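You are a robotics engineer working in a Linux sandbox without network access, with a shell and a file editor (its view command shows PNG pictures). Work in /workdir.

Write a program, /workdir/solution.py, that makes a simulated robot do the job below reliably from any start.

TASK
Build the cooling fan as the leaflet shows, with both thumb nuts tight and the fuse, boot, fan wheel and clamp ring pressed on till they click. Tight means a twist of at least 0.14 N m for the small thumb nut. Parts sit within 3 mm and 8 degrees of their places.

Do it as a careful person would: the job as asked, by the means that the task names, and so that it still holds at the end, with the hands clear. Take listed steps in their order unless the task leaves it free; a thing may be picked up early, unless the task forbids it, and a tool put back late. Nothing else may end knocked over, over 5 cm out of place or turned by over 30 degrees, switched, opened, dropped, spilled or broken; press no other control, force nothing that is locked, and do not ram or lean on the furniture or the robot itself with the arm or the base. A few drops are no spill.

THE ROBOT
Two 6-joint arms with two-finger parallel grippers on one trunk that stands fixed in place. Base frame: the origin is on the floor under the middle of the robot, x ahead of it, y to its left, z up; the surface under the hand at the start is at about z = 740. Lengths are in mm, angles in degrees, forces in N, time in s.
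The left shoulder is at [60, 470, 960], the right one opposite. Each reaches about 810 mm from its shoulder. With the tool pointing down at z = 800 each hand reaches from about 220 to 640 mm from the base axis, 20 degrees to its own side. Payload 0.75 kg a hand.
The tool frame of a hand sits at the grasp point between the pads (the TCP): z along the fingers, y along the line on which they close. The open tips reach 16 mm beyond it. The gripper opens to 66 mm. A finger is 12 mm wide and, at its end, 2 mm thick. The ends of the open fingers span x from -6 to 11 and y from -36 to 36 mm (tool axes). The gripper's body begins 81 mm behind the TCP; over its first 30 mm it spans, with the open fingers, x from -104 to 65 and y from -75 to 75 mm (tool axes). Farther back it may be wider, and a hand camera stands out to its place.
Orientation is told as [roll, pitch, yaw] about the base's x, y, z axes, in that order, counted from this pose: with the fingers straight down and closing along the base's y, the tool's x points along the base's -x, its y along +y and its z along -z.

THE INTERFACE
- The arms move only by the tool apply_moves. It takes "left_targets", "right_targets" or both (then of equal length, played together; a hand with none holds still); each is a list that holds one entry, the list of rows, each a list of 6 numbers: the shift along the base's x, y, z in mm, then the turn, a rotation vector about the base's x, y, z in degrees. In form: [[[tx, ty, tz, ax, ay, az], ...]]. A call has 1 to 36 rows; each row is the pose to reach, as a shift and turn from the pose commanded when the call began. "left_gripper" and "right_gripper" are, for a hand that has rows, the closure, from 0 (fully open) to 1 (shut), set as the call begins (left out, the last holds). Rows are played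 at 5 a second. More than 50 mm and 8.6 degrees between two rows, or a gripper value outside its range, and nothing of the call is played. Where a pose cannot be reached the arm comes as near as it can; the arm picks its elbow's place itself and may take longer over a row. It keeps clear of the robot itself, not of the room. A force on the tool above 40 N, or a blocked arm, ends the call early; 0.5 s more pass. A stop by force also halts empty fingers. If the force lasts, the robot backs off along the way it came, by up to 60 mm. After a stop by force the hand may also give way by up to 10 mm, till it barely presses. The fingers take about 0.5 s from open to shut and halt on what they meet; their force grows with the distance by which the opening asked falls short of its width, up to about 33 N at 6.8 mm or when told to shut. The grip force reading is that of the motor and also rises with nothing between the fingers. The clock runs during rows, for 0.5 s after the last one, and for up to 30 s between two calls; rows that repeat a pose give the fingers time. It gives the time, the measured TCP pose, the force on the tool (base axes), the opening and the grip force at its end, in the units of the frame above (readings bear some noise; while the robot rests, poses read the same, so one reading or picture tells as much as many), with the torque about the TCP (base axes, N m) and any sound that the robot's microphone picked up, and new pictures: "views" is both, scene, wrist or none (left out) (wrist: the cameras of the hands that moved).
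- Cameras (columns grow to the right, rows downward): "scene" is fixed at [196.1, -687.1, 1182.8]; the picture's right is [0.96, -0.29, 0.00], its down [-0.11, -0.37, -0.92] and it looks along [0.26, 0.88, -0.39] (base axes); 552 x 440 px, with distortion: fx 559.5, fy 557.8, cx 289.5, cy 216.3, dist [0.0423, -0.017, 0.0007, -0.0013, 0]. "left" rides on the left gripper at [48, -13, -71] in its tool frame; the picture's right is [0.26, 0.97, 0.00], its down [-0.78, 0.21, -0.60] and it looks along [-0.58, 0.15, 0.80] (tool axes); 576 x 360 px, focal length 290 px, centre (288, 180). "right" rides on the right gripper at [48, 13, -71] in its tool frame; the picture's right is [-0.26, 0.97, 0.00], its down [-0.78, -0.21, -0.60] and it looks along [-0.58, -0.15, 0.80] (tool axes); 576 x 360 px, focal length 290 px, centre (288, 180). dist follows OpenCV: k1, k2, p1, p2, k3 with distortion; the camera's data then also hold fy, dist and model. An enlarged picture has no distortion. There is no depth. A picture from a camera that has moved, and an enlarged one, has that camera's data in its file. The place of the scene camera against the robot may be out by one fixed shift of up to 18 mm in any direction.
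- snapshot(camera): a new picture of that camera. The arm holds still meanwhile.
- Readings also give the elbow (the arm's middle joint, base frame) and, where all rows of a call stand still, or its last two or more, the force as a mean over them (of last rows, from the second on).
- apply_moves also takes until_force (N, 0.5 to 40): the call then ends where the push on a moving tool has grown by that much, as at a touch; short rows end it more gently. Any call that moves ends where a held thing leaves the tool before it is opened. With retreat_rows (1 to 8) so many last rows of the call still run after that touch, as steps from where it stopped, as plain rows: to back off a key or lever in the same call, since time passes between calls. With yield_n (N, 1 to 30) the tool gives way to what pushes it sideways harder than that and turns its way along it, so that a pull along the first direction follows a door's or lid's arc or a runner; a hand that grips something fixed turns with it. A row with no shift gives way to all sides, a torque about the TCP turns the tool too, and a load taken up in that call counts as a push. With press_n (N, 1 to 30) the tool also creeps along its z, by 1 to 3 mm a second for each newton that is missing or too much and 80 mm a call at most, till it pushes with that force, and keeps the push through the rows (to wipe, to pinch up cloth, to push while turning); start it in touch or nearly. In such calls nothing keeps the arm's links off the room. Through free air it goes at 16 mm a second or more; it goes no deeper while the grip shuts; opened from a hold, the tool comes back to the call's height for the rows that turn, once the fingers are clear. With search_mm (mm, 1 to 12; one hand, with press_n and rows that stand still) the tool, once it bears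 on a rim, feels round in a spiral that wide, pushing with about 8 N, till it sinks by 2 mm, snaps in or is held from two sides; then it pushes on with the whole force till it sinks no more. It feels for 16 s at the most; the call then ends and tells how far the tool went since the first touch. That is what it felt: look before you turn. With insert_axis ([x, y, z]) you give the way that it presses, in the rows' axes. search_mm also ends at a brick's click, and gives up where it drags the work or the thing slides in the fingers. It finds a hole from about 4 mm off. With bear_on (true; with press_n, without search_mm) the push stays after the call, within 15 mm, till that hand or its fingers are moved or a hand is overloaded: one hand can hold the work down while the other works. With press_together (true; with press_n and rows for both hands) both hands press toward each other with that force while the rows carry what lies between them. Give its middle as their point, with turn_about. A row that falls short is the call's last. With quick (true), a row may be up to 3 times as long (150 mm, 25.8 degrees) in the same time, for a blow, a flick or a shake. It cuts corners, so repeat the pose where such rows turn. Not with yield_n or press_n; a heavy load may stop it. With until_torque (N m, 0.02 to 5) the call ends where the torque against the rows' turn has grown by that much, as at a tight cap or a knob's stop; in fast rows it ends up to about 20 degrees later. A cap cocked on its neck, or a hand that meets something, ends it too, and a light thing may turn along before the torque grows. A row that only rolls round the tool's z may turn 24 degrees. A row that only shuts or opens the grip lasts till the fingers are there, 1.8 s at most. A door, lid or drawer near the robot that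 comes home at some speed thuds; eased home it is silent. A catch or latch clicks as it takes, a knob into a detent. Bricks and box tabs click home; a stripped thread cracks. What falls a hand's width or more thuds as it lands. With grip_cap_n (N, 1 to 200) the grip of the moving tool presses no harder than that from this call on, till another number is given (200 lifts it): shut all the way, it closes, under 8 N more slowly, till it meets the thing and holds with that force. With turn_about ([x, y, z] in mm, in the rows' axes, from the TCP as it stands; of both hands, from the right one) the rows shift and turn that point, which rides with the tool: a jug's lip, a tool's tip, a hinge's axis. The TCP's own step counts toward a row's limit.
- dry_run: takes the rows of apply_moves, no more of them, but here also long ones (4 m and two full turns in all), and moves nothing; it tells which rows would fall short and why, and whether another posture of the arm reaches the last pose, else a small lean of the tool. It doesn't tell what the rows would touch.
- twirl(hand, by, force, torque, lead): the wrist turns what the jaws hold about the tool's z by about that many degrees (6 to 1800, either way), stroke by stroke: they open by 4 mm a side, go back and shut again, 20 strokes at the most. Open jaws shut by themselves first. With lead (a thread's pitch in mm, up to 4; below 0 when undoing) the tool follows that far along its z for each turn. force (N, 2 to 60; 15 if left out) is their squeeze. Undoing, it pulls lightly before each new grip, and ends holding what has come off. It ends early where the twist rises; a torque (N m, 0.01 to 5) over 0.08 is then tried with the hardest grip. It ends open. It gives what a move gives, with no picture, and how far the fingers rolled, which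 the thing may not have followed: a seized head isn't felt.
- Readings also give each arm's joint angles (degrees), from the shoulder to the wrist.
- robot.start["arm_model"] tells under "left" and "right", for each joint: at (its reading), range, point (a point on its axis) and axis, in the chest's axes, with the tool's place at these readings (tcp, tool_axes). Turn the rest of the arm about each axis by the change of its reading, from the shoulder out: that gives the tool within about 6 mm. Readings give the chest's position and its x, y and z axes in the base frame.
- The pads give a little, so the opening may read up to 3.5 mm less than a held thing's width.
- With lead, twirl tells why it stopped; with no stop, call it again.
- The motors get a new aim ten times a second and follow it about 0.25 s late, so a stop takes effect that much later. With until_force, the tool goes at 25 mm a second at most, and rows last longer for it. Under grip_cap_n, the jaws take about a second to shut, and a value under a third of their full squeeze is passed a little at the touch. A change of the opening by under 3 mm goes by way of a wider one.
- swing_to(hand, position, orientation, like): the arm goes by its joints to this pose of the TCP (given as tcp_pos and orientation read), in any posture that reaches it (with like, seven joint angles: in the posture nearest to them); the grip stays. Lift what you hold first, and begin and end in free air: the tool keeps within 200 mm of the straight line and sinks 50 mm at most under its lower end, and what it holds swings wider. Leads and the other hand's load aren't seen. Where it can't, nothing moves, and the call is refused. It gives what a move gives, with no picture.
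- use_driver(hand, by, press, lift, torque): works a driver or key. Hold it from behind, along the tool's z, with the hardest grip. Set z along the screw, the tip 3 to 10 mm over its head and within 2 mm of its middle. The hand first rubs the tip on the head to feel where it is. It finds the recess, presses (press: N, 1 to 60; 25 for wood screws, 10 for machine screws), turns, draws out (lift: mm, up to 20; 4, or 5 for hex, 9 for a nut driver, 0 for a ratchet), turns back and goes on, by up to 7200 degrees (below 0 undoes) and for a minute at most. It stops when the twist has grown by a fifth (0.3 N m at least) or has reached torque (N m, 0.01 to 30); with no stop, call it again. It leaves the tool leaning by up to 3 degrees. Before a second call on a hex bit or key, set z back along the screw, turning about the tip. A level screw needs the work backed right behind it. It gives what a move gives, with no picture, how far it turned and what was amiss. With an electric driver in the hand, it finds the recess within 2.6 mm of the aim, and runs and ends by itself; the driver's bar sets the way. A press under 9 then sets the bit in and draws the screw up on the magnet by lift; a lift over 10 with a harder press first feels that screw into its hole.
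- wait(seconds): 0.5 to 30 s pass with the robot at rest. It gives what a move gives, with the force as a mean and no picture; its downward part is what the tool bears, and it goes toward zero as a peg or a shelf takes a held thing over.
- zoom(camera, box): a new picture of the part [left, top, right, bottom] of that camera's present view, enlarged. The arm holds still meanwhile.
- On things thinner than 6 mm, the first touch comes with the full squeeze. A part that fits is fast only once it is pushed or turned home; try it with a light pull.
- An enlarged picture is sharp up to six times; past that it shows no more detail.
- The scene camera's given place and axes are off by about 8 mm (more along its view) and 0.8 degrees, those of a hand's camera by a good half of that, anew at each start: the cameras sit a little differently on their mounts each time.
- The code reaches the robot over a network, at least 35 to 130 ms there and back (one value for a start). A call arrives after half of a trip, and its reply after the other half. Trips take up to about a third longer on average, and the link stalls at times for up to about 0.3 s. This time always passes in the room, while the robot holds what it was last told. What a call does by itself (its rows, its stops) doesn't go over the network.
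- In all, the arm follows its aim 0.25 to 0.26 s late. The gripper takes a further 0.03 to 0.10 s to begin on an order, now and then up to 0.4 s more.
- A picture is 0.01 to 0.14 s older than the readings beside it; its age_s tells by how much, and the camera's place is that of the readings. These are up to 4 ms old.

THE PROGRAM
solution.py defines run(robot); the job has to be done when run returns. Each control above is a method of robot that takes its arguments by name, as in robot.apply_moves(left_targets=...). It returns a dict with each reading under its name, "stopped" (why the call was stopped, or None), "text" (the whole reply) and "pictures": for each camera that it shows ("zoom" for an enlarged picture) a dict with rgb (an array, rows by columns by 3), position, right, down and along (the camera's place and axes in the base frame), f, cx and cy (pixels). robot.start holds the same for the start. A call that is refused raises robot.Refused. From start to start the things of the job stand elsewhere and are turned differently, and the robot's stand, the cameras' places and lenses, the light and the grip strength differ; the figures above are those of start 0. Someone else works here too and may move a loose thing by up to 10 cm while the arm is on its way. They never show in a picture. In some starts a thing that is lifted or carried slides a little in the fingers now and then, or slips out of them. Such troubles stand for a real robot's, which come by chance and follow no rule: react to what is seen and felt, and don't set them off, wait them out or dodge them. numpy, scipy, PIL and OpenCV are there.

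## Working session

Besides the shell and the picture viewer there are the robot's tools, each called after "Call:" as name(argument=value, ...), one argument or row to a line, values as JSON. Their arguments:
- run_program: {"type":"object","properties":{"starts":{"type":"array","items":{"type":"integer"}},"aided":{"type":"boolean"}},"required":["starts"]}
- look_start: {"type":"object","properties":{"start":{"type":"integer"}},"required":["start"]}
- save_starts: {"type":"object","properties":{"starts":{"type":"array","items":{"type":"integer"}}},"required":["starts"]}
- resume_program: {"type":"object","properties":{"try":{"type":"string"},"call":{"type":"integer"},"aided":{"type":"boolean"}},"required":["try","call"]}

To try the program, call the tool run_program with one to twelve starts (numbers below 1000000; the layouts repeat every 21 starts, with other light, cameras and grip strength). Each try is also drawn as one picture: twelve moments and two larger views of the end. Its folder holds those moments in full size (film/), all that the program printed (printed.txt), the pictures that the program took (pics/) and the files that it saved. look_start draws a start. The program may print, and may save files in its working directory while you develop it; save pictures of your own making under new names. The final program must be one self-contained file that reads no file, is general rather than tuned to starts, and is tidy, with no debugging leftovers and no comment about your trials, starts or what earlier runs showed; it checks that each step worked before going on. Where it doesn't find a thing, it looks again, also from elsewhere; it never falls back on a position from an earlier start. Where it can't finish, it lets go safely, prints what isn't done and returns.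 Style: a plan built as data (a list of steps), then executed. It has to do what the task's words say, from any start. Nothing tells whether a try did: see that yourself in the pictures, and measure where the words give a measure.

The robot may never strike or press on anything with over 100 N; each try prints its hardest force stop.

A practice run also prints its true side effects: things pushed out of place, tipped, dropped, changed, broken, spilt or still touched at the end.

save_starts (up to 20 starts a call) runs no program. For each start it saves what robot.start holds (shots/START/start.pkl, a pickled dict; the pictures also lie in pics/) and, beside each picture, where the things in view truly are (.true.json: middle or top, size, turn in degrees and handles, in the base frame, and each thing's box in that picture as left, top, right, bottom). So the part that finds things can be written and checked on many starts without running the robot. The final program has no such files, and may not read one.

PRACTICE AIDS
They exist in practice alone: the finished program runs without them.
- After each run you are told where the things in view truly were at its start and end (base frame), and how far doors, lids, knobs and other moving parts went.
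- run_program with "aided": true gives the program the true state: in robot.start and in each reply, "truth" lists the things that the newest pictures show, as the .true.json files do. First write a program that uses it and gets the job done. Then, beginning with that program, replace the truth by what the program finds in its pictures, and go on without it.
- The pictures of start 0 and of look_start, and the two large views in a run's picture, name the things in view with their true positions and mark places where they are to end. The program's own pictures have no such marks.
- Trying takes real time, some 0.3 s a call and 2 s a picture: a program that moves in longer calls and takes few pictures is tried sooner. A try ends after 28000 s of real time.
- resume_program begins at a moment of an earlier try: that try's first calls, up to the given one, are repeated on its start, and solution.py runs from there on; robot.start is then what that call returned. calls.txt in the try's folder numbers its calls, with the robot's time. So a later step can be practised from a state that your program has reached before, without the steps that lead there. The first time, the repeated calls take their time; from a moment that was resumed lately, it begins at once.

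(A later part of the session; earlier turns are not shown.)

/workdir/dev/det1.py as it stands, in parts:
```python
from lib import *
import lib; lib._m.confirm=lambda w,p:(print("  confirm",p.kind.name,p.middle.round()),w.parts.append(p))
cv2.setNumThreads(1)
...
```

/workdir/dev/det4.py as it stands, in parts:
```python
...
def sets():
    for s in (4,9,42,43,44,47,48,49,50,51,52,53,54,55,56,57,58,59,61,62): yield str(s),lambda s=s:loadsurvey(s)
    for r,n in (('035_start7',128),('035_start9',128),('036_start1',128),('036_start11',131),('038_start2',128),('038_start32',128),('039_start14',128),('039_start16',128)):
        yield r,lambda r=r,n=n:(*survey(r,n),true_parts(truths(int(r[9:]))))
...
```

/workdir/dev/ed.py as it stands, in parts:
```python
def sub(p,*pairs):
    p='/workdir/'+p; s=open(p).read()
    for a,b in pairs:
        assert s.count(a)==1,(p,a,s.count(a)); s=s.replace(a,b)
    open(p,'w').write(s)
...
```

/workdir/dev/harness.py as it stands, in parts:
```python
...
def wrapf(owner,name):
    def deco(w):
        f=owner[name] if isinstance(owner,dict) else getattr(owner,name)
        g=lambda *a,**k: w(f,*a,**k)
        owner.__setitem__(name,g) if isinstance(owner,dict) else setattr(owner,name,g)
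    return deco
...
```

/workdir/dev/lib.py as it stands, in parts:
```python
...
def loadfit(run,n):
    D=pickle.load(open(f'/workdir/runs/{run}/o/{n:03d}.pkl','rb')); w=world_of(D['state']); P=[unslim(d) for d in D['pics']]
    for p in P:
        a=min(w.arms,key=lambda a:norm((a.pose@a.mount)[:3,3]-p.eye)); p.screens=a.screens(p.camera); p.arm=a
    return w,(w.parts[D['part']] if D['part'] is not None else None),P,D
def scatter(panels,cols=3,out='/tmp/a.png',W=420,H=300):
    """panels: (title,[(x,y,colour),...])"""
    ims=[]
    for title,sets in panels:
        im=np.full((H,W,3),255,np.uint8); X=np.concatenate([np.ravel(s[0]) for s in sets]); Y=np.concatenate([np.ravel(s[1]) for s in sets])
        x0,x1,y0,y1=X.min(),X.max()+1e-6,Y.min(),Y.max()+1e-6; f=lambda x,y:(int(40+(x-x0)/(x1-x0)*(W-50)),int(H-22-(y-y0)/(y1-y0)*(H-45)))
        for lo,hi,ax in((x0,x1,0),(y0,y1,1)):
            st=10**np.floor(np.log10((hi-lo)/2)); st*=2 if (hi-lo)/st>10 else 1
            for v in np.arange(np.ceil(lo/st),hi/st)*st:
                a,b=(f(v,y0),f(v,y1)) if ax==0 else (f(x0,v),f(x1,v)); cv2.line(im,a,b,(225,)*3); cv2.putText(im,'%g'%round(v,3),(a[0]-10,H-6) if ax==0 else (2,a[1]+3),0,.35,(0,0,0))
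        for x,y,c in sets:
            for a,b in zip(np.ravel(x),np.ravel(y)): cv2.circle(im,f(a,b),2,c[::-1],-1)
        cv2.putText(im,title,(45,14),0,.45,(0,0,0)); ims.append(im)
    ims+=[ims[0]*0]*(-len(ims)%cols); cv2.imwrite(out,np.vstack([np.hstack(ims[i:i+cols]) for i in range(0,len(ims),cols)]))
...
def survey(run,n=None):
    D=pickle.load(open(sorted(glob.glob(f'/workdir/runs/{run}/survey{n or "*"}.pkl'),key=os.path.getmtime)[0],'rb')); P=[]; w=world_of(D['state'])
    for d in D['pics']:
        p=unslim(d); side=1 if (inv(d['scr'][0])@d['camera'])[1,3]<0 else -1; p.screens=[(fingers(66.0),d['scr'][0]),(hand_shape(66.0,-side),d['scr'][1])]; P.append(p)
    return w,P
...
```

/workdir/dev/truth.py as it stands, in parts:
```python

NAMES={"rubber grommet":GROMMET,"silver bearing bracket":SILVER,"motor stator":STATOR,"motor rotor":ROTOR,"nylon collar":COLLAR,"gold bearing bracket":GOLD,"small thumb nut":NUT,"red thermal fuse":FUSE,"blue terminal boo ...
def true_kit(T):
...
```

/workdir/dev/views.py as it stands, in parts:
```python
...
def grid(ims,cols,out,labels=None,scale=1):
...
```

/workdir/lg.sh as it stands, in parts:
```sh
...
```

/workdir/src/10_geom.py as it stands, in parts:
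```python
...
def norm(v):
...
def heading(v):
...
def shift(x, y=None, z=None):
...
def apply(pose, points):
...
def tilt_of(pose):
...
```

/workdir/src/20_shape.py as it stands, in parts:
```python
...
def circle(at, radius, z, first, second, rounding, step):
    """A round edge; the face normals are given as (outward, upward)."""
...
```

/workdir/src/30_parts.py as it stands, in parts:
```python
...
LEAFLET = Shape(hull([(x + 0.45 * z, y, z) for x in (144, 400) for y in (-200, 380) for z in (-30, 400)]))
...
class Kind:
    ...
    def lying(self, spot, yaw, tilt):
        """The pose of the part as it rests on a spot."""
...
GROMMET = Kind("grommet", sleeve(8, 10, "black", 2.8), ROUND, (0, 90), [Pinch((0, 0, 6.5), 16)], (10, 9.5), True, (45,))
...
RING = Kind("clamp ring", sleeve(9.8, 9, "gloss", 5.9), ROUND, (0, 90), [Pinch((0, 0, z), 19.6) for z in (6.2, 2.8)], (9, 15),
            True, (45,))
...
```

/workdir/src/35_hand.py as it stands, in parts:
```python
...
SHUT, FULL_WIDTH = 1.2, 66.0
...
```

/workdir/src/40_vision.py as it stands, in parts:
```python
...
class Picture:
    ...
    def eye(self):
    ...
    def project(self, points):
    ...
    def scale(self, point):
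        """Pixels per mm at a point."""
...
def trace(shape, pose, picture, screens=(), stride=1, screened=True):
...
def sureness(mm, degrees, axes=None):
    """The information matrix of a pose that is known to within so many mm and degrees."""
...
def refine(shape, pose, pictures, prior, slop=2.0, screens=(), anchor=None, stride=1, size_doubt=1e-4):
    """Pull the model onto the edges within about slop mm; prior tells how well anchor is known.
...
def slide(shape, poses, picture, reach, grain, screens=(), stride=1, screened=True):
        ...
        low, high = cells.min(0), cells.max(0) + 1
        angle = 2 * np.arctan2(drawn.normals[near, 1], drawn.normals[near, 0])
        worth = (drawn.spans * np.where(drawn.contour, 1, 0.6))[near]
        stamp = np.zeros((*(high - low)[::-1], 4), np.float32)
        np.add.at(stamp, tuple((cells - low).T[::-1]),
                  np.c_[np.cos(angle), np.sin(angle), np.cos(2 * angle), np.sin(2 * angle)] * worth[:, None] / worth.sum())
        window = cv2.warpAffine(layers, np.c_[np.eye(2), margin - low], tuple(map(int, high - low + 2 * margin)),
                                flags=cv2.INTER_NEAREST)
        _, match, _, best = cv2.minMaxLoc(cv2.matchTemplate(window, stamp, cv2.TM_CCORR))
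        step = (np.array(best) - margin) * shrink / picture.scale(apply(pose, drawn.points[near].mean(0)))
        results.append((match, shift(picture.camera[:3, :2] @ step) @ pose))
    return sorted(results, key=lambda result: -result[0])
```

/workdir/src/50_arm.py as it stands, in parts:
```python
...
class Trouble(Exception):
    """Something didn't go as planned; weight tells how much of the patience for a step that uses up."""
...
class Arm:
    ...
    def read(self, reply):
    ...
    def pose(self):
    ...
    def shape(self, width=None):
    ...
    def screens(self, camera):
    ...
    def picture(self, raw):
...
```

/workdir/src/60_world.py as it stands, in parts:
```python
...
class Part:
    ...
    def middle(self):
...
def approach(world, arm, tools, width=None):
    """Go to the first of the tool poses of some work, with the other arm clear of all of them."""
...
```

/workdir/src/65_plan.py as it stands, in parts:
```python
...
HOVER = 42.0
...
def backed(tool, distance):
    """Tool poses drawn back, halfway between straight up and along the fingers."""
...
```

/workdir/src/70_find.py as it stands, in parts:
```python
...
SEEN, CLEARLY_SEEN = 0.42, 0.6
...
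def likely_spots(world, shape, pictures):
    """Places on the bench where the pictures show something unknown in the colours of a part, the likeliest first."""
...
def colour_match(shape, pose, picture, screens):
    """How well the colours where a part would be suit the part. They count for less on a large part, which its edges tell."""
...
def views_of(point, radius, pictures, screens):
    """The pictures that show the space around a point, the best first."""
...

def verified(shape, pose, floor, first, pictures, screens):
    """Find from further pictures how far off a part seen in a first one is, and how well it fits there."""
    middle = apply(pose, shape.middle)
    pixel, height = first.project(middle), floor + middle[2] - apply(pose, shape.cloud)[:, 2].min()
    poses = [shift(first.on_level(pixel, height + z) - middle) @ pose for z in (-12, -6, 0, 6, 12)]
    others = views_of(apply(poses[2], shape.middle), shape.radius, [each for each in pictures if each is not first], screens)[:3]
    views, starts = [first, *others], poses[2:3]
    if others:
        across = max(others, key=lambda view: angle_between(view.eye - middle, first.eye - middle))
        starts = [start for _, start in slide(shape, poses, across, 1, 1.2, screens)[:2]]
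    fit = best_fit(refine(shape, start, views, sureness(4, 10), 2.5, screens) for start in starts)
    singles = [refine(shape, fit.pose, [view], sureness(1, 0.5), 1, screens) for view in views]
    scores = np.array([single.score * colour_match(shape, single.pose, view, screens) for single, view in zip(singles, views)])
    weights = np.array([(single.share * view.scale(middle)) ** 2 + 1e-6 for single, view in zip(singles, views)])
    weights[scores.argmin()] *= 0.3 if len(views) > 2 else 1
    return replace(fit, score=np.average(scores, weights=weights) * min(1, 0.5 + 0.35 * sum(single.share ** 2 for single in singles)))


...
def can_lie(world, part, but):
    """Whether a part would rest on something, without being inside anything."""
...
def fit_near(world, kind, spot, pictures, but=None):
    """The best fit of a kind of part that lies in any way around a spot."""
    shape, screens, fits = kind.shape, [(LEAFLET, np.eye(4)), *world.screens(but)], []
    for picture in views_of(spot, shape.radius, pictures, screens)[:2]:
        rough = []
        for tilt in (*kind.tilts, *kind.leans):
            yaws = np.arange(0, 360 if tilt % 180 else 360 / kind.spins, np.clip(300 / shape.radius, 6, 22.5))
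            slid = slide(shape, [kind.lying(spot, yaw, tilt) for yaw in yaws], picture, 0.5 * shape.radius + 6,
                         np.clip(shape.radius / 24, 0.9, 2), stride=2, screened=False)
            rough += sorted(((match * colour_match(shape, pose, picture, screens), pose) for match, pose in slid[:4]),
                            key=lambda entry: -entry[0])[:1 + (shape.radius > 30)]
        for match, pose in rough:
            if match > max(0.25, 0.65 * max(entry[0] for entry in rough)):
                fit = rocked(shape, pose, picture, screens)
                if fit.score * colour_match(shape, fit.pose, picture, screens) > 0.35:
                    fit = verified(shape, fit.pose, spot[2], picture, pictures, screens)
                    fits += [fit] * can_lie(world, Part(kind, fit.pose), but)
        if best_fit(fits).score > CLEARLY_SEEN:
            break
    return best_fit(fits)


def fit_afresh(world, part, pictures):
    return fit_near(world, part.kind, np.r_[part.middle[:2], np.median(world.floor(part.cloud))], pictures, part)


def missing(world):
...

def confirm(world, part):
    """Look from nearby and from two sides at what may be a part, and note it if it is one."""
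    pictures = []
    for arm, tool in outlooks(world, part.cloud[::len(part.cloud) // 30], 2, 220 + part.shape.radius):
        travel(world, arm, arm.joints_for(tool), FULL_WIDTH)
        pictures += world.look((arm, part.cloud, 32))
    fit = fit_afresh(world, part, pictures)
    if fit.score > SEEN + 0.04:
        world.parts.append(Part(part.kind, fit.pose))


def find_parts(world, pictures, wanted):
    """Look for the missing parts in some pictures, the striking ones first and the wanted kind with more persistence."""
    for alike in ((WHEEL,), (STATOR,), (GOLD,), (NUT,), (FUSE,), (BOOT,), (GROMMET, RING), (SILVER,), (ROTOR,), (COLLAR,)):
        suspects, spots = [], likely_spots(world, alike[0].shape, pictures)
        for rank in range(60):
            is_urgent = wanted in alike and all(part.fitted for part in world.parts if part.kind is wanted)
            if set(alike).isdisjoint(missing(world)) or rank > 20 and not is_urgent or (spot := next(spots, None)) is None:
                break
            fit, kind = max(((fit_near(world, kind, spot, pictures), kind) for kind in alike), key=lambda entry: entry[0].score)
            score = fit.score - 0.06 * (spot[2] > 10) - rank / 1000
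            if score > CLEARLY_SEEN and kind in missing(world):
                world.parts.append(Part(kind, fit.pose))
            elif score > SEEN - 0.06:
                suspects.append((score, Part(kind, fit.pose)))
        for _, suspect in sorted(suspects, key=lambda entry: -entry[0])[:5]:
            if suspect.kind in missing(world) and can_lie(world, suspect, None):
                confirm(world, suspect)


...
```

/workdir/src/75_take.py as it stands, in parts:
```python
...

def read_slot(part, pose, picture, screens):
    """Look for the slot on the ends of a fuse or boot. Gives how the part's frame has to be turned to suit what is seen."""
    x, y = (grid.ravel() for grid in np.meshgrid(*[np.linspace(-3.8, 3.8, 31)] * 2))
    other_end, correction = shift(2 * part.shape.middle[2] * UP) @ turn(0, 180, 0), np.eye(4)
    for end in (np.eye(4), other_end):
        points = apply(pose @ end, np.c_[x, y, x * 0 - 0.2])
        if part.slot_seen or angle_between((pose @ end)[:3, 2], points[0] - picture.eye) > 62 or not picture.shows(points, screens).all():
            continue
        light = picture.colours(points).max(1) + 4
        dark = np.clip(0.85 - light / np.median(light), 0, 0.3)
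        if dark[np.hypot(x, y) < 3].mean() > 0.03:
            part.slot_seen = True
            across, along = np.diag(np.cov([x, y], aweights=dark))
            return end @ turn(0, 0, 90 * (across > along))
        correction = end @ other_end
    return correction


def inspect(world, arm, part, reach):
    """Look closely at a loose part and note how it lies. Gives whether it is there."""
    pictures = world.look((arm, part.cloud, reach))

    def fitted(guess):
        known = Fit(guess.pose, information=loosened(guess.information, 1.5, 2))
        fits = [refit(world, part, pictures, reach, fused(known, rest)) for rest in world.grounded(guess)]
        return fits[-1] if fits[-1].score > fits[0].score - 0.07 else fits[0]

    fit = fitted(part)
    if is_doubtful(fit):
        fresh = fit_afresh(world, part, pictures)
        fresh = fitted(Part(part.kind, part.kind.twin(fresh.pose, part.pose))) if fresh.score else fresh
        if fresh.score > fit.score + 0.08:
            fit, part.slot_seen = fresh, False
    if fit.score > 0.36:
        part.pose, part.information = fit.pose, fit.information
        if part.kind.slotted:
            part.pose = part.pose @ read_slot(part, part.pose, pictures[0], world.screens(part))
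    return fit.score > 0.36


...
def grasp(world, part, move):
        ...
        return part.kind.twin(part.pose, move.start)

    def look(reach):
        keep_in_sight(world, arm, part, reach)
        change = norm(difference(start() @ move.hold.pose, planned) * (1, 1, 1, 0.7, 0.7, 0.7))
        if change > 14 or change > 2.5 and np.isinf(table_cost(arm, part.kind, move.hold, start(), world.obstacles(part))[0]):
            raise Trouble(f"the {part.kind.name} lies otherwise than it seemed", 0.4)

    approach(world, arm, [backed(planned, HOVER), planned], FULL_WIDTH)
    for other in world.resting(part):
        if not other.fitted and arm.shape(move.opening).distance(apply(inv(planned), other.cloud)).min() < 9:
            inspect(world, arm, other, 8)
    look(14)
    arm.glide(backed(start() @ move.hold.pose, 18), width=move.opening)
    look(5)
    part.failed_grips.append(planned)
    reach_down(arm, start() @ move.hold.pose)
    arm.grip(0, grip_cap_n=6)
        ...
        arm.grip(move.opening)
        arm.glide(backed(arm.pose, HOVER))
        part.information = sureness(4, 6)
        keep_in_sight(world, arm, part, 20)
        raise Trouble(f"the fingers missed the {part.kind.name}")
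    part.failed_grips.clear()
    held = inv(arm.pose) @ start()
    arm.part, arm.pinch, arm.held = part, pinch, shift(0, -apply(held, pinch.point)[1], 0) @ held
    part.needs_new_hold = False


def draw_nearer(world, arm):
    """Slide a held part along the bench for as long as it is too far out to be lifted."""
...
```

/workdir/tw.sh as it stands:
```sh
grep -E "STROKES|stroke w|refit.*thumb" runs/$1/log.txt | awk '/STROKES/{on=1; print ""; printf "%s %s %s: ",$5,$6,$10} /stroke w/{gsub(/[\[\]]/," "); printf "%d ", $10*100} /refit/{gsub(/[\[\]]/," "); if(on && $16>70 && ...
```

```bash
cd /workdir/dev; export OMP_NUM_THREADS=1; ls ../runs/042_start20/*.pkl; sed -n 100,108p harness.py; python - <<EOF
from lib import *
import lib
S=lib._m
w,P=survey('042_start20')
print([p.kind.name for p in w.parts], len(P))
ov,oro=S.verified,S.rocked
def v(shape,pose,floor,first,pics,scr):
    f=ov(shape,pose,floor,first,pics,scr); print('   verified',round(f.score,2),apply(f.pose,shape.middle).round(),round(tilt_of(f.pose)),round(heading(f.pose[:3,2]))); return f
def r(shape,pose,pic,scr):
    f=oro(shape,pose,pic,scr); print('  rocked pic',P.index(pic) if pic in P else '', round(tilt_of(pose)),round(heading(pose[:3,2])),'->',round(f.score,2),round(colour_match(shape,f.pose,pic,scr),2),apply(f.pose,shape.middle).round(),round(tilt_of(f.pose)),round(heading(f.pose[:3,2]))); return f
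S.verified,S.rocked=v,r
for i,s in zip(range(6),likely_spots(w,GROMMET.shape,P)): print(s)
for spot in ((-160,-140,-12),):
  for k in (RING,GROMMET):
    print(k.name); f=fit_near(w,k,np.array(spot,float),P)
for n in (10,11,14,17,21):
    w,p,Q,D=loadfit('042_start20',n); print(n)
    f=fit_near(w,RING,np.array((-160,-140,-12.)),Q,p); print(f.score)
EOF
```

```text
../runs/042_start20/rec.pkl
../runs/042_start20/survey156.pkl
    log('FOUND','; '.join('%s %s T%.0f'%(p.kind.name,p.middle.round(),tilt_of(p.pose)) for p in world.parts if p not in b),'MISSING',[k.name for k in missing(world)])
@wrapf(G,'confirm')
def _(f,world,part):
    n=len(world.parts); f(world,part); log('CONFIRM',part.kind.name,part.middle.round(),len(world.parts)>n,_S.get('af'))
@wrapf(G,'fit_afresh')
def _(f,world,part,pictures):
    r=f(world,part,pictures); _S['af']='%.2f'%r.score; return r
@wrapf(G,'read_slot')
def _(f,part,pose,picture,screens):
[] 8
[-158. -150.  -12.]
[-198.  310.  -12.]
[-174.  186.  -12.]
[-46. 178.   0.]
[-194.  290.  -12.]
[-158. -134.  -12.]
clamp ring
  rocked pic 0 90 180 -> 0.72 0.82 [-152. -146.   -5.] 88 180
   verified 0.43 [-152. -143.   -9.] 89 -180
  rocked pic 2 0 0 -> 0.39 0.81 [-157. -135.   -5.] 27 90
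  rocked pic 2 45 68 -> 0.47 0.86 [-167. -134.   -1.] 46 69
   verified 0.24 [-166. -120.  -15.] 50 73
grommet
  rocked pic 0 90 0 -> 0.68 1.0 [-163. -142.   -5.] 93 -1
   verified 0.62 [-162. -143.   -4.] 91 -5
10
  rocked pic  0 0 -> 0.46 1.0 [-159. -142.   -7.] 13 7
   verified 0.36 [-156. -143.  -10.] 15 19
  rocked pic  90 180 -> 0.73 1.0 [-163. -141.   -1.] 88 173
   verified 0.64 [-164. -141.    0.] 88 173
  rocked pic  45 180 -> 0.75 1.0 [-164. -141.   -0.] 88 173
   verified 0.64 [-164. -141.    0.] 88 173
0.6372761218744595
11
  rocked pic  0 0 -> 0.48 1.0 [-160. -142.   -5.] 13 76
   verified 0.43 [-161. -142.   -4.] 14 72
  rocked pic  90 180 -> 0.74 1.0 [-164. -141.   -1.] 88 173
   verified 0.63 [-164. -141.   -1.] 88 173
  rocked pic  45 158 -> 0.75 1.0 [-164. -141.   -1.] 88 173
   verified 0.63 [-164. -141.   -1.] 88 173
0.6296722908226653
14
  rocked pic  90 180 -> 0.8 1.0 [-161. -142.   -2.] 88 174
   verified 0.68 [-161. -142.   -3.] 88 174
  rocked pic  45 22 -> 0.64 1.0 [-161. -142.   -1.] 42 23
   verified 0.54 [-161. -142.   -2.] 42 23
0.6798824940146676
17
  rocked pic  0 0 -> 0.44 1.0 [-160. -142.   -6.] 10 -17
   verified 0.39 [-162. -142.   -5.] 11 6
  rocked pic  90 0 -> 0.75 1.0 [-162. -142.   -3.] 91 -7
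   verified 0.64 [-162. -142.   -3.] 91 -6
  rocked pic  45 180 -> 0.77 1.0 [-162. -142.   -3.] 89 173
   verified 0.63 [-162. -142.   -3.] 89 174
0.6361166162884703
21
  rocked pic  90 180 -> 0.8 1.0 [-161. -142.   -2.] 88 174
   verified 0.68 [-161. -142.   -3.] 88 174
  rocked pic  45 158 -> 0.37 1.0 [-162. -141.   -2.] 32 147
   verified 0.1 [-160. -141.    1.] 60 163
0.6839771016759844
```

```bash
cd /workdir/dev; export OMP_NUM_THREADS=1; sed -n 12,24p lib.py; python - <<EOF
from lib import *
import lib
S=lib._m
w,P=survey('042_start20')
R=[]
oro=S.rocked
def r(shape,pose,pic,scr):
    f=oro(shape,pose,pic,scr); R.append(f.pose); return f
S.rocked=r
spot=np.array((-160,-140,-12.))
f=fit_near(w,RING,spot,P)
true=RING.lying(np.array((-162,-142,-12.)),174,90)
V=views_of(spot,11,P,w.screens())
ims=[]
for v in V[:4]:
    c=v.project(apply(true,RING.shape.middle)); r=int(v.scale(spot)*26); print(P.index(v),v.eye.round(),v.scale(spot).round(1), refine(RING.shape,true,[v],sureness(3,5),2.5).score)
    for pose in (None,R[0],true):
        im=cv2.resize(cv2.getRectSubPix(v.rgb,(2*r,2*r),(float(c[0]),float(c[1]))),(300,300),interpolation=cv2.INTER_CUBIC); im=(255*(im/255.)**.6).astype(np.uint8)
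        if pose is not None:
            for q in (trace(RING.shape,pose,v).pixels-c)*150/r+150: cv2.circle(im,tuple(q.astype(int)),1,(255,0,255),-1)
        ims.append(im)
grid(ims,6,'/tmp/a.png',['']*len(ims),1)
EOF
```

```text
def draw(pic,items,crop=None,up=1,gamma=1):
    im=(255*(pic.rgb/255.)**gamma).astype(np.uint8)
    if up!=1: im=cv2.resize(im,None,fx=up,fy=up,interpolation=cv2.INTER_CUBIC)
    px=None
    for it in items:
        sh,pose=it[:2]; col=it[2] if len(it)>2 else (255,0,255)
        d=trace(sh,pose,pic,it[3] if len(it)>3 else ())
        P=(d.pixels+.5)*up-.5
        if px is None and len(P): px=P
        for p in P: cv2.circle(im,(int(p[0]*16),int(p[1]*16)),10,col,-1,cv2.LINE_AA,4)
    if crop and px is not None:
        c=((px.min(0)+px.max(0))/2); im=cv2.getRectSubPix(im,crop,(float(int(c[0]))+.5,float(int(c[1]))+.5))
    return im
0 [-142. -333.  277.] 2.5 0.7928186354373947
2 [-182. -423.  278.] 2.2 0.7534692606116847
4 [-120.  332.  278.] 1.7 0.7479286572614806
6 [-153.  430.  274.] 1.5 0.656623544627282
```

View /tmp/a.png

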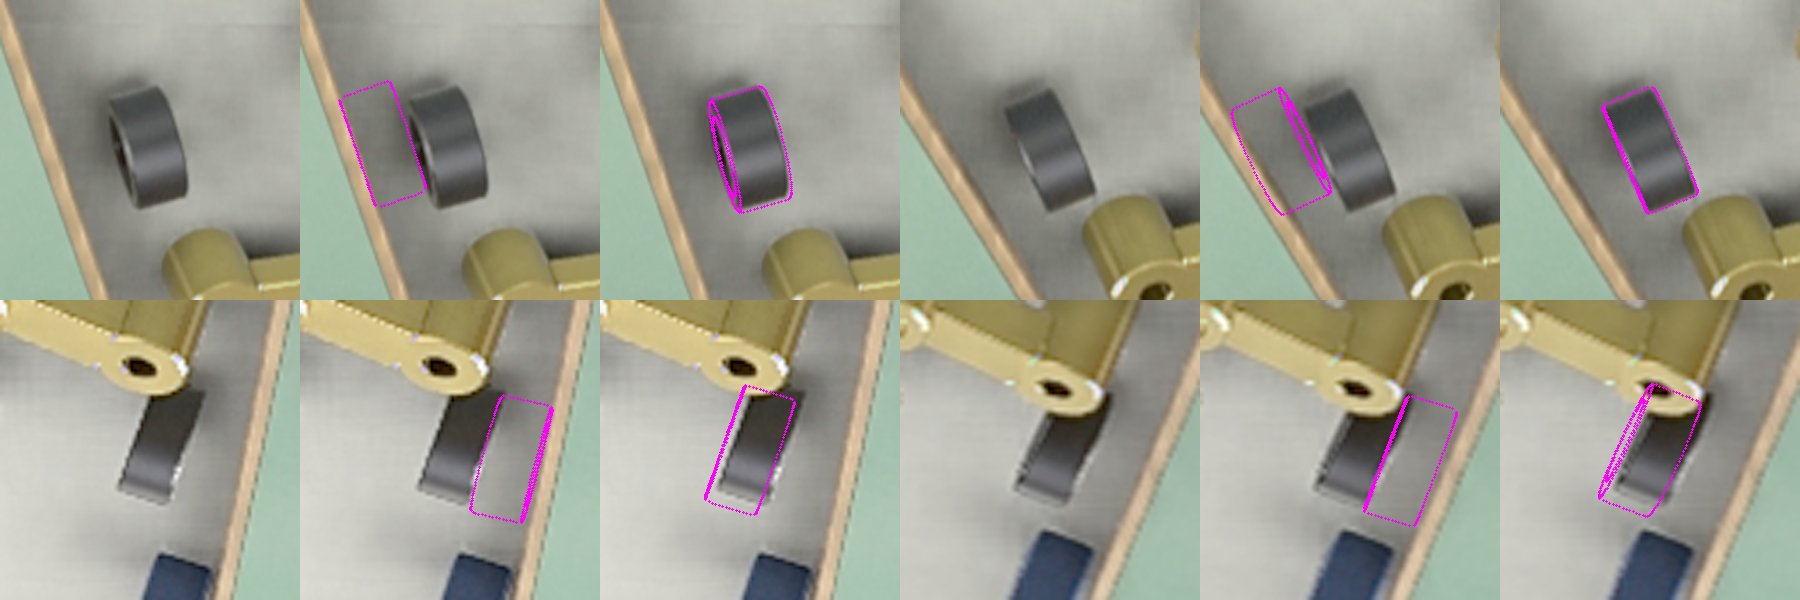

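```bash
cd /workdir; sed -n 1,175p src/60_world.py; grep -n "SEEN *[,=]" src/*.py; grep -n "slide(" src/*.py | cut -c1-150
```

```text
# ---------------------------------------------------------------------------
# What the robot knows of the bench
# ---------------------------------------------------------------------------

@dataclass(eq=False)
class Part:
    kind: Kind
    pose: np.ndarray
    information: np.ndarray = field(default_factory=lambda: sureness(4, 6))
    fitted: bool = False
    slot_seen: bool = False
    needs_new_hold: bool = False
    has_a_top: bool = False
    failed_grips: list = field(default_factory=list)
    tamps: int = 0
    skew_allowed: float = 6.0
    turned: float = 0.0

    @property
    def shape(self):
        return self.kind.shape

    @property
    def is_landmark(self):
        return self.fitted and self.kind is not NUT

    @property
    def middle(self):
        return apply(self.pose, self.shape.middle)

    @property
    def cloud(self):
        return apply(self.pose, self.shape.cloud)


def ball_gap(first, second):
    apart = np.linalg.norm(first[:, None, :3] - second[None, :, :3], axis=2)
    return (apart - first[:, None, 3] - second[None, :, 3]).min()


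class World:
    def __init__(self, robot):
        self.robot = robot
        self.arms = left, right = Arm(robot, "left"), Arm(robot, "right")
        left.other, right.other = right, left
        self.parts, self.last_seen = [], {}
        self.base, self.assembly = np.eye(4), list(BASE.pieces)
        self.place_kit(shift(550, 0, 752))
        self.place_base(self.base)

    def place_kit(self, pose):
        """Take the kit's frame to be at this pose of the robot's base frame."""
        self.robot_base = inv(pose)
        for arm in self.arms:
            arm.shoulder = self.robot_base @ arm.stand

    def place_base(self, pose):
        """Note where the fan's base, which is loose, stands on the board."""
        for part in self.parts:
            if part.fitted:
                part.pose = pose @ inv(self.base) @ part.pose
        self.base, self.bench = pose, Shape(*BOARD.pieces, *[piece.slid(pose) for piece in BASE.pieces])
        self.fan = Shape(*[piece.slid(pose) for piece in self.assembly])
        self.landmarks = Shape(*BOARD.pieces, *self.fan.pieces)

    def build_in(self, part, seat):
        """Note that a part is on its seat. Unless it is still to be turned, it serves as a landmark from now on."""
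        part.fitted, part.pose = True, self.base @ seat
        if part.is_landmark:
            solid = [piece for piece in part.shape.pieces if piece.tube or piece.planes is not None]
            self.assembly += [replace(piece, skin=piece.skin[:0]).slid(seat) for piece in solid]
            self.place_base(self.base)

    def pause(self, seconds=0.5):
        self.arms[0].call("wait", seconds=seconds)
        for arm in self.arms:
            if arm.part:
                arm.part.pose = arm.pose @ arm.held

    def resting(self, but=None):
        return [part for part in self.parts if part is not but and all(part is not arm.part for arm in self.arms)]

    def obstacles(self, but=None):
        return np.vstack([self.bench.cloud[self.bench.cloud[:, 2] > -1], *[part.cloud for part in self.resting(but)]])

    def solids(self, but=None):
        return [(part.shape, part.pose) for part in self.parts if part is not but]

    def screens(self, but=None):
        return [(self.bench, np.eye(4)), *self.solids(but)]

    def holder(self, part):
        return next((arm for arm in self.arms if arm.part is part), None)

    def lose(self, part):
        self.parts.remove(part)
        self.last_seen[part.kind] = part.middle

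    def floor(self, points):
        """The height of what is under some points: the table, the board, the base or what is built on it."""
        built = [part.shape.summit(apply(inv(part.pose), points)) + part.pose[2, 3] for part in self.parts if part.fitted]
        return np.max([ground(points), self.bench.summit(points), *built], 0)

    def grounded(self, part):
        """What the bench tells of a loose part's pose: as it would be propped up, and as it would lie flat if it can."""
        cloud, floor = part.cloud, self.floor(part.cloud)
        height = min(cloud[:, 2].min() - TABLE, self.bench.distance(cloud).min())
        fits = [Fit(shift(0, 0, -height) @ part.pose, information=sureness((99, 99, 1.5 if height < 7 else 99), 99))]
        if np.ptp(floor) < 1 and abs(cloud[:, 2].min() - floor[0]) < 7:
            fits.append(Fit(part.kind.laid_flat(part.pose, floor[0]), information=sureness((99, 99, 0.8), (0.1, 0.1, 99))))
        return fits

    def look(self, *requests):
        """Take pictures, each asked for as (arm, points, margin), and see from the kit in them where the hands are.

        Without points the picture is a wide one. An arm that has come some way takes a wide one in any case.
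        """
        self.pause()
        taken = []
        for arm, points, margin in requests:
            wide = [arm.snapshot()] if points is None or arm.way > 40 else []
            taken.append((arm, wide + ([] if points is None else [arm.zoom(points, margin)])))
        at_base = points is not None and norm(np.mean(points, 0)[:2] - self.base[:2, 3]) < 60
        for arm, pictures in taken[::-1]:
            if at_base and len(pictures) > 1:
                self.track_base(arm, pictures[0])
        for arm, pictures in taken:
            is_sure = self.take_bearings(arm, pictures, at_base)
            if at_base and not is_sure and len(pictures) > 1:
                self.take_bearings(arm, pictures)
            if len(taken) > 1:
                pictures[-1].slack = 0.2 if is_sure else 1.0
        for arm, pictures in taken:
            pictures[-1].screens = arm.screens(pictures[-1].camera)
            if arm.part:
                arm.part.pose = arm.pose @ arm.held
        return [pictures[-1] for _, pictures in taken]

    def sight(self, shape, pictures, expected, doubt, screens=()):
        """Fit the board, the fan or both to some pictures, of which the first is searched if it is a wide one."""
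        screens, pose = [*screens, *[(part.shape, part.pose) for part in self.parts if not part.is_landmark]], expected
        if trace(shape, pose, pictures[0], screens).spans.sum() < 350:
            return None

        def roughly(starts):
            return best_fit(refine(shape, start, pictures[:1], np.linalg.inv(4 * doubt), slop, screens, expected)
                            for start, slop in starts)

        if pictures[0].focal < 1.1 * self.arms[0].lens.focal:
            fit, spread = roughly([(pose, 1.5), (pose, 5)]), np.sqrt(np.trace(doubt[:3, :3]))
            if spread > 4 or fit.score < CLEARLY_SEEN:
                count = int(2.4 * np.sqrt(doubt[5, 5]))
                guesses = [turn(2 * side * step * axis) @ pose for step in range(1, count + 1) for side in SIDES
                           for axis in (UP, pictures[0].camera[:3, 2])]
                slid = slide(shape, [pose, *guesses], pictures[0], 2 * spread + 5, 2.5, screens)[:2 + count]
                fit = best_fit([fit, roughly([(start, 4) for _, start in slid])])
            pose = fit.pose
        fit = refine(shape, pose, pictures, np.linalg.inv(doubt), 1.0, screens, expected)
        return fit if fit.score > 0.35 else None

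    def take_bearings(self, arm, pictures, at_base=False):
        """See where a hand is from the board and the fan, or from the fan alone for work on it."""
        before = arm.pose
        for picture in pictures:
            picture.camera, picture.screens = before @ arm.mount, arm.screens(before @ arm.mount)
        fit = self.sight(self.fan if at_base else self.landmarks, pictures, np.eye(4), arm.scene_doubt())
        if fit:
            to_hand = carried(before[:3, 3])
            arm.learn(inv(fit.pose) @ before, to_hand @ np.linalg.inv(fit.information) @ to_hand.T + np.linalg.inv(sureness(0.1, 0.06)))
            for picture in pictures:
                picture.camera = inv(fit.pose) @ picture.camera
                picture.screens = arm.screens(picture.camera)
        return fit

src/70_find.py:84:SEEN, CLEARLY_SEEN = 0.42, 0.6
src/40_vision.py:204:def slide(shape, poses, picture, reach, grain, screens=(), stride=1, screened=True):
src/50_arm.py:205:            starts = slide(shape, [shift(self.mount[:3, 2] * depth) for depth in range(-18, 19, 3)], picture, 10, 0.8)
src/60_world.py:156:                slid = slide(shape, [pose, *guesses], pictures[0], 2 * spread + 5, 2.5, screens)[:2 + count]
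src/70_find.py:35:              for _, pose in slide(world.bench, guesses, picture, 45, 4, stride=2)[:8]]
src/70_find.py:214:        starts = [start for _, start in slide(shape, poses, across, 1, 1.2, screens)[:2]]
src/70_find.py:252:            slid = slide(shape, [kind.lying(spot, yaw, tilt) for yaw in yaws], picture, 0.5 * shape.radius + 6,
src/70_find.py:313:    slid = slide(part.shape, [prior.pose], pictures[0], reach, 0.7, screens)
src/75_take.py:62:        turns = [pose for picture in pictures for _, pose in slide(part.shape, swung, picture, 10, 0.9, world.screens(part))[:3]]
```

```bash
cd /workdir; python - <<'EOF'
exec(open('/workdir/dev/ed.py').read())
sub('src/40_vision.py',
('''def slide(shape, poses, picture, reach, grain, screens=(), stride=1, screened=True):
    """Slide each pose across the picture by up to reach mm to where its edges match best.
''','''def slide(shape, poses, picture, reach, grain, screens=(), stride=1, screened=True, peaks=1):
    """Slide each pose across the picture by up to reach mm to the place, or the few peaks, where its edges match best.
'''),
('''        _, match, _, best = cv2.minMaxLoc(cv2.matchTemplate(window, stamp, cv2.TM_CCORR))
        step = (np.array(best) - margin) * shrink / picture.scale(apply(pose, drawn.points[near].mean(0)))
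        results.append((match, shift(picture.camera[:3, :2] @ step) @ pose))
''','''        matches = cv2.matchTemplate(window, stamp, cv2.TM_CCORR)
        for _ in range(peaks):
            _, match, _, best = cv2.minMaxLoc(matches)
            cv2.circle(matches, best, 3, -1.0, cv2.FILLED)
            step = (np.array(best) - margin) * shrink / picture.scale(apply(pose, drawn.points[near].mean(0)))
            results.append((match, shift(picture.camera[:3, :2] @ step) @ pose))
'''))
sub('src/70_find.py',
('''                         np.clip(shape.radius / 24, 0.9, 2), stride=2, screened=False)
            rough += sorted(((match * colour_match(shape, pose, picture, screens), pose) for match, pose in slid[:4]),
                            key=lambda entry: -entry[0])[:1 + (shape.radius > 30)]
''','''                         np.clip(shape.radius / 24, 0.9, 2), stride=2, screened=False, peaks=1 + is_small)
            slid = sorted(((match * colour_match(shape, pose, picture, screens), pose) for match, pose in slid[:4 + 4 * is_small]),
                          key=lambda entry: -entry[0])
            others = [entry for entry in slid[1:] if not is_small or norm(apply(entry[1] - slid[0][1], shape.middle)) > 3]
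            rough += slid[:1] + others[:1]
'''),
('''    shape, screens, fits = kind.shape, [(LEAFLET, np.eye(4)), *world.screens(but)], []
''','''    shape, screens, fits = kind.shape, [(LEAFLET, np.eye(4)), *world.screens(but)], []
    is_small = shape.radius < 30
'''),
('''def fit_afresh(world, part, pictures):
    return fit_near(world, part.kind, np.r_[part.middle[:2], np.median(world.floor(part.cloud))], pictures, part)
''','''def identify(world, kinds, spot, pictures):
    """The best fit of any of some kinds of part around a spot, and that kind."""
    return max(((fit_near(world, kind, spot, pictures), kind) for kind in kinds), key=lambda entry: entry[0].score)


def spot_of(world, part):
    return np.r_[part.middle[:2], np.median(world.floor(part.cloud))]
'''),
('''def confirm(world, part):
    """Look from nearby and from two sides at what may be a part, and note it if it is one."""''',
'''def confirm(world, part, alike):
    """Look from nearby and from two sides at what may be a part of one of some kinds, and note it if it is."""'''),
('''    fit = fit_afresh(world, part, pictures)
    if fit.score > SEEN + 0.04:
        world.parts.append(Part(part.kind, fit.pose))
''','''    fit, kind = identify(world, alike, spot_of(world, part), pictures)
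    if fit.score > SEEN + 0.04 and kind in missing(world):
        world.parts.append(Part(kind, fit.pose))
'''),
('''            fit, kind = max(((fit_near(world, kind, spot, pictures), kind) for kind in alike), key=lambda entry: entry[0].score)
            score = fit.score - 0.06 * (spot[2] > 10) - rank / 1000
            if score > CLEARLY_SEEN and kind in missing(world):
                world.parts.append(Part(kind, fit.pose))
            elif score > SEEN - 0.06:
                suspects.append((score, Part(kind, fit.pose)))
        for _, suspect in sorted(suspects, key=lambda entry: -entry[0])[:5]:
            if suspect.kind in missing(world) and can_lie(world, suspect, None):
                confirm(world, suspect)
''','''            fit, kind = identify(world, alike, spot, pictures)
            score = fit.score - 0.06 * (spot[2] > 10) - rank / 1000
            mistrust = sum(0.2 for part in world.elusive if part.kind is kind and norm((part.middle - spot)[:2]) < 25)
            if score - mistrust > CLEARLY_SEEN + 0.05 and kind in missing(world):
                world.parts.append(Part(kind, fit.pose))
            elif score > SEEN - 0.06:
                suspects.append((score - mistrust, Part(kind, fit.pose)))
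        for _, suspect in sorted(suspects, key=lambda entry: -entry[0])[:6]:
            if set(alike) & set(missing(world)) and can_lie(world, suspect, None):
                confirm(world, suspect, alike)
'''))
sub('src/60_world.py',
('''    failed_grips: list = field(default_factory=list)
''','''    failed_grips: list = field(default_factory=list)
    vain_tries: int = 0
'''),
('''        self.parts, self.last_seen = [], {}
''','''        self.parts, self.elusive, self.last_seen = [], [], {}
'''),
('''    def floor(self, points):''','''    def mistrust(self, part):
        """Drop a part that may be something else, so that the whole bench is searched for it."""
        self.parts.remove(part)
        self.elusive.append(part)
        self.last_seen.pop(part.kind, None)

    def floor(self, points):'''))
sub('src/75_take.py',
('''        fresh = fit_afresh(world, part, pictures)
''','''        fresh = fit_near(world, part.kind, spot_of(world, part), pictures, part)
'''),
('''    approach(world, arm, [backed(planned, HOVER), planned], FULL_WIDTH)
''','''    part.vain_tries += 1
    if part.vain_tries > MOST_VAIN_TRIES:
        world.mistrust(part)
        raise Trouble(f"the {part.kind.name} can't be got hold of", 0)
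    approach(world, arm, [backed(planned, HOVER), planned], FULL_WIDTH)
'''),
('''    part.needs_new_hold = False


def draw_nearer''','''    part.needs_new_hold, part.vain_tries = False, 0


def draw_nearer'''),
('''def read_slot(part''','''MOST_VAIN_TRIES = 5


def read_slot(part'''))
sub('dev/harness.py',('''def _(f,world,part):
    n=len(world.parts); f(world,part);''','''def _(f,world,part,alike):
    n=len(world.parts); f(world,part,alike);'''),('''@wrapf(G,'fit_afresh')
def _(f,world,part,pictures):
    r=f(world,part,pictures); _S['af']='%.2f'%r.score; return r''','''@wrapf(G,'identify')
def _(f,*a):
    r=f(*a); _S['af']='%.2f %s'%(r[0].score,r[1].name); return r'''))
sub('dev/det1.py',('lambda w,p:(print("  confirm",p.kind.name,p.middle.round()),w.parts.append(p))','lambda w,p,a:(print("  confirm",p.kind.name,p.middle.round()),p.kind in missing(w) and w.parts.append(p))'))
sub('dev/det4.py',("('039_start16',128)):","('039_start16',128),('042_start20',None),('042_start1',None),('042_start5',None),('042_start17',None),('041_start3',None),('041_start18',None),('040_start15',None)):"))
EOF
grep -n "def apply" -A3 src/10_geom.py; grep -n fit_afresh src/*.py dev/harness.py dev/dry.py
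cd dev; export OMP_NUM_THREADS=1; (timeout 560 python det1.py 042_start20 042_start1 042_start17 040_start15 038_start2 039_start14 62 & timeout 560 python det1.py 042_start5 041_start3 041_start18 036_start11 035_start9 039_start16 59; wait)
```

```text
66:def apply(pose, points):
67-    return np.asarray(points, float) @ pose[:3, :3].T + pose[:3, 3]
68-
69-
  confirm silver bracket [-118.  -21.    5.]
042_start20 47s lo 0.64 silver bracket hi 0.62 grommet['clamp ring'] | 
  confirm silver bracket [-210.   40.   -6.]
042_start5 62s lo 0.64 silver bracket hi 0.52 collar[ 42. -15.  22.] | 
  confirm silver bracket [-265.  234.   -8.]
  confirm rotor [ 64. 345.   4.]
  confirm collar [106.  66.   6.]
041_start3 104s lo 0.6 silver bracket hi 0.53 collar[41. -9. 26.] | 
  confirm stator [ 20. 172.  19.]
  confirm silver bracket [-80. 145.   5.]
  confirm collar [40.  5. 26.]
042_start1 136s lo 0.55 collar hi 0.65 collar[40.  5. 26.] | MISS collar [-45. 316.  -8.] 0.55; FALSE collar [40.  5. 26.]
041_start18 41s lo 0.62 collar hi 0.72 collar[47. 10. 17.] | MISS collar [-193. -152.   -8.] 0.62; FALSE collar [47. 10. 17.]
  confirm rotor [-173.  193.   29.]
042_start17 55s lo 0.65 rotor hi 0.49 grommet['clamp ring'] | tilt clamp ring 43/0
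  confirm silver bracket [-16. 308.   3.]
036_start11 59s lo 0.64 silver bracket hi 0.55 grommet['clamp ring'] | 
  confirm thumb nut [ 100. -171.   10.]
  confirm collar [   7. -186.    6.]
040_start15 83s lo 0.63 thumb nut hi 0.47 grommet['clamp ring'] | tilt fan wheel 20/0
  confirm thumb nut [ -47. -290.   -1.]
  confirm collar [ -8. 175.   5.]
035_start9 81s lo 0.62 thumb nut hi 0.59 collar['fan wheel'] | 
038_start2 26s lo 0.65 gold bracket hi 0.55 grommet['clamp ring'] | 
039_start14 30s lo 0.66 silver bracket hi 0.53 grommet['clamp ring'] | 
  confirm silver bracket [-118.  -21.    5.]
62 45s lo 0.61 silver bracket hi 0.63 grommet['clamp ring'] | 
  confirm stator [ 84. 289.  18.]
  confirm gold bracket [-176.  -63.   -1.]
  confirm collar [-127.   65.    5.]
039_start16 88s lo 0.64 collar hi 0.54 collar[40.  8. 23.] | 
  confirm collar [-255.   19.   -8.]
59 48s lo 0.61 collar hi 0.62 collar[44. -5. 20.] | tilt clamp ring 40/0
```

```bash
cd /workdir; for s in 17 1 5; do N=90 ./lg.sh 042_start$s | cut -c1-2200; sh tw.sh 042_start$s | cut -c1-600; done
```

```text
0 S0|25 S1|130 MISSING []|187 S2|259 S3|264 LOST silver bracket [ 37. 291.   4.]|264 ("the silver bracket isn't where it was") ['fit_part', 'pick', 'grasp', 'look', 'keep_in_sight']|313 CONFIRM silver bracket [  3. 376.  -4.] False 0.00|321 CONFIRM silver bracket [  3. 375.  -4.] False 0.33|329 CONFIRM silver bracket [  3. 375.  -4.] False 0.00|337 CONFIRM silver bracket [  3. 375.  -4.] False 0.31|345 CONFIRM silver bracket [  3. 375.  -4.] False 0.00|345 MISSING ['silver bracket']|449 MISSING []|464 ['stopped in row 3 (left hand): the held thing left the tool; the commanded pose is now the measured one']|464 ('the left arm was stopped: stopped in row 3 (left hand): the held thing left the tool; the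 commanded pose is now the measured one') ['fit_part', |465 LOST silver bracket [  4. 378.   6.]|506 MISSING []|567 S4|568 DRAG over -24 None [0. 0. 0.] base [ 0.3 -0.3] 0.1|568 S5|625 S6|681 S7|690 ["left hand out of reach, approached as far as the arm can: row 4 (row 4: the arm would meet the robot's body; short by 4.0 mm and 0.0 degrees)"]|690 ('the left arm was stopped: out of reach') ['fit_part', 'pick', 'grasp', 'reach_down', 'glide', 'follow', 'send']|757 S8|775 ['stopped in row 3 (left hand): the held thing left the tool; the commanded pose is now the measured one']|775 ('the left arm was stopped: stopped in row 3 (left hand): the held thing left the tool; the commanded pose is now the measured one') ['fit_part', |776 LOST gold bracket [-135. -134.   39.]|818 MISSING []|885 S9|936 S10|937 STROKES left 24 az 0..-172 lean 15|993 NUTS [(142, -65.0, 826.0), (167, 28.0, 740.0)]|993 S11|1043 S12|1044 STROKES left 12 az -37..-120 lean 10|1134 NUTS [(142, -65.0, 826.0), (78, -1.0, 826.0)]|1134 S13|1178 ['heard: snap']|1197 S14|1245 ['heard: snap']|1258 S15|1305 ['heard: snap']|1313 S16|1359 ['heard: snap']|1368 BUILT|1372 END sim 1786 pic 283 cpu 257|

left 24 15: (z79.1) 5 4 4 5 (z77.4) 5 5 3 2 (z75.8) 4 2 6 5 (z74.4) 34 18 15 26 (z74.1) 9 19 (z78.8) (z79.) 
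left 12 10: (z78.9) 2 3 3 1 (z78.2) 5 5 7 3 (z77.4) 3 6 4 5 (z76.7) 7 8 2 3 (z75.9) 4 4 3 9 (z75.3) 3 4 6 5 (z74.6) 0 8 9 21 (z74.1) 36 12 24 
0 S0|25 S1|138 CONFIRM collar [40.  5. 26.] False 0.00|146 CONFIRM collar [-128. -332.    9.] False 0.00|154 CONFIRM collar [-45. 318.  -7.] True 0.72|154 MISSING []|216 S2|275 S3|371 S4|372 DRAG over 22 left [-17.  18.   0.] base [-0.1  0.3] -0.1|386 BASE MOVED [-12.4  12.4] 1.8|387 DRAG over 4 None [0. 0. 0.] base [-12.4  12.4] 1.8|387 S5|487 S6|542 S7|569 BASE MOVED [-14.4  10.6] 1.9|597 S8|625 BASE MOVED [-9.3 11.8] 2.0|662 S9|715 S10|716 STROKES left 12 az -7..-90 lean 35|813 NUTS [(4, -158.0, 826.0), (-271, -95.0, 752.0)]|813 S11|865 S12|866 STROKES right 15 az 97..-7 lean 30|946 NUTS [(2, -159.0, 826.0), (-61, -73.0, 826.0)]|946 S13|1048 ['heard: snap']|1061 S14|1206 ['heard: snap']|1218 S15|1265 ['heard: snap']|1273 S16|1312 ['heard: snap']|1324 BUILT|1328 END sim 2018 pic 208 cpu 232|

left 12 35: (z79.2) 9 9 8 9 (z78.4) 11 5 8 5 (z77.6) 12 9 8 5 (z76.8) 9 9 9 6 (z75.8) 7 12 5 6 (z75.) 7 13 7 5 (z74.2) 8 16 27 31 (z73.9) 19 12 34 (z79.1) (z79.1) 
right 15 30: (z78.2) 9 4 7 8 (z78.) 8 9 3 7 (z77.) 9 6 7 7 (z76.1) 9 9 12 13 (z75.) 5 12 9 8 (z74.) 18 24 28 9 (z73.5) 28 
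0 S0|25 S1|130 MISSING []|186 S2|241 S3|297 S4|298 DRAG over 34 right [-40. -21.   0.] base [-0.5 -0.2] -0.1|314 BASE MOVED [-31.1 -24.6] -15.1|315 DRAG over 9 left [-13.  11.   0.] base [-31.1 -24.6] -15.1|353 DRAG over 9 left [-13.  11.   0.] base [-31.1 -24.6] -15.1|368 DRAG over 0 None [0. 0. 0.] base [-41.3 -13.5] -11.6|368 S5|425 S6|476 S7|529 S8|592 S9|636 BASE MOVED [-45.4 -13.9] -10.7|655 S10|656 STROKES left 15 az 7..-97 lean 30|733 NUTS [(11, 172.0, 740.0), (31, 27.0, 826.0)]|733 S11|783 S12|784 STROKES right 17 az 112..-7 lean 30|853 NUTS [(-34, 130.0, 826.0), (30, 27.0, 826.0)]|853 S13|934 ['heard: snap']|953 S14|1003 ['heard: snap']|1021 S15|1066 ['heard: snap']|1074 S16|1109 ['heard: snap']|1121 BUILT|1125 END sim 1898 pic 211 cpu 172|

left 15 30: (z79.2) 10 14 13 13 (z78.1) 13 4 7 14 (z76.9) 11 9 13 11 (z75.7) 13 8 -1 12 (z74.7) 4 11 3 10 (z73.9) 20 36 19 31 (z73.8) 32 (z78.6) (z78.5) 
right 17 30: (z78.1) 10 7 9 11 (z77.1) 14 10 14 16 (z76.) 11 16 10 12 (z75.) 8 16 11 9 (z74.) 14 15 32 44 (z73.6) 22 
```

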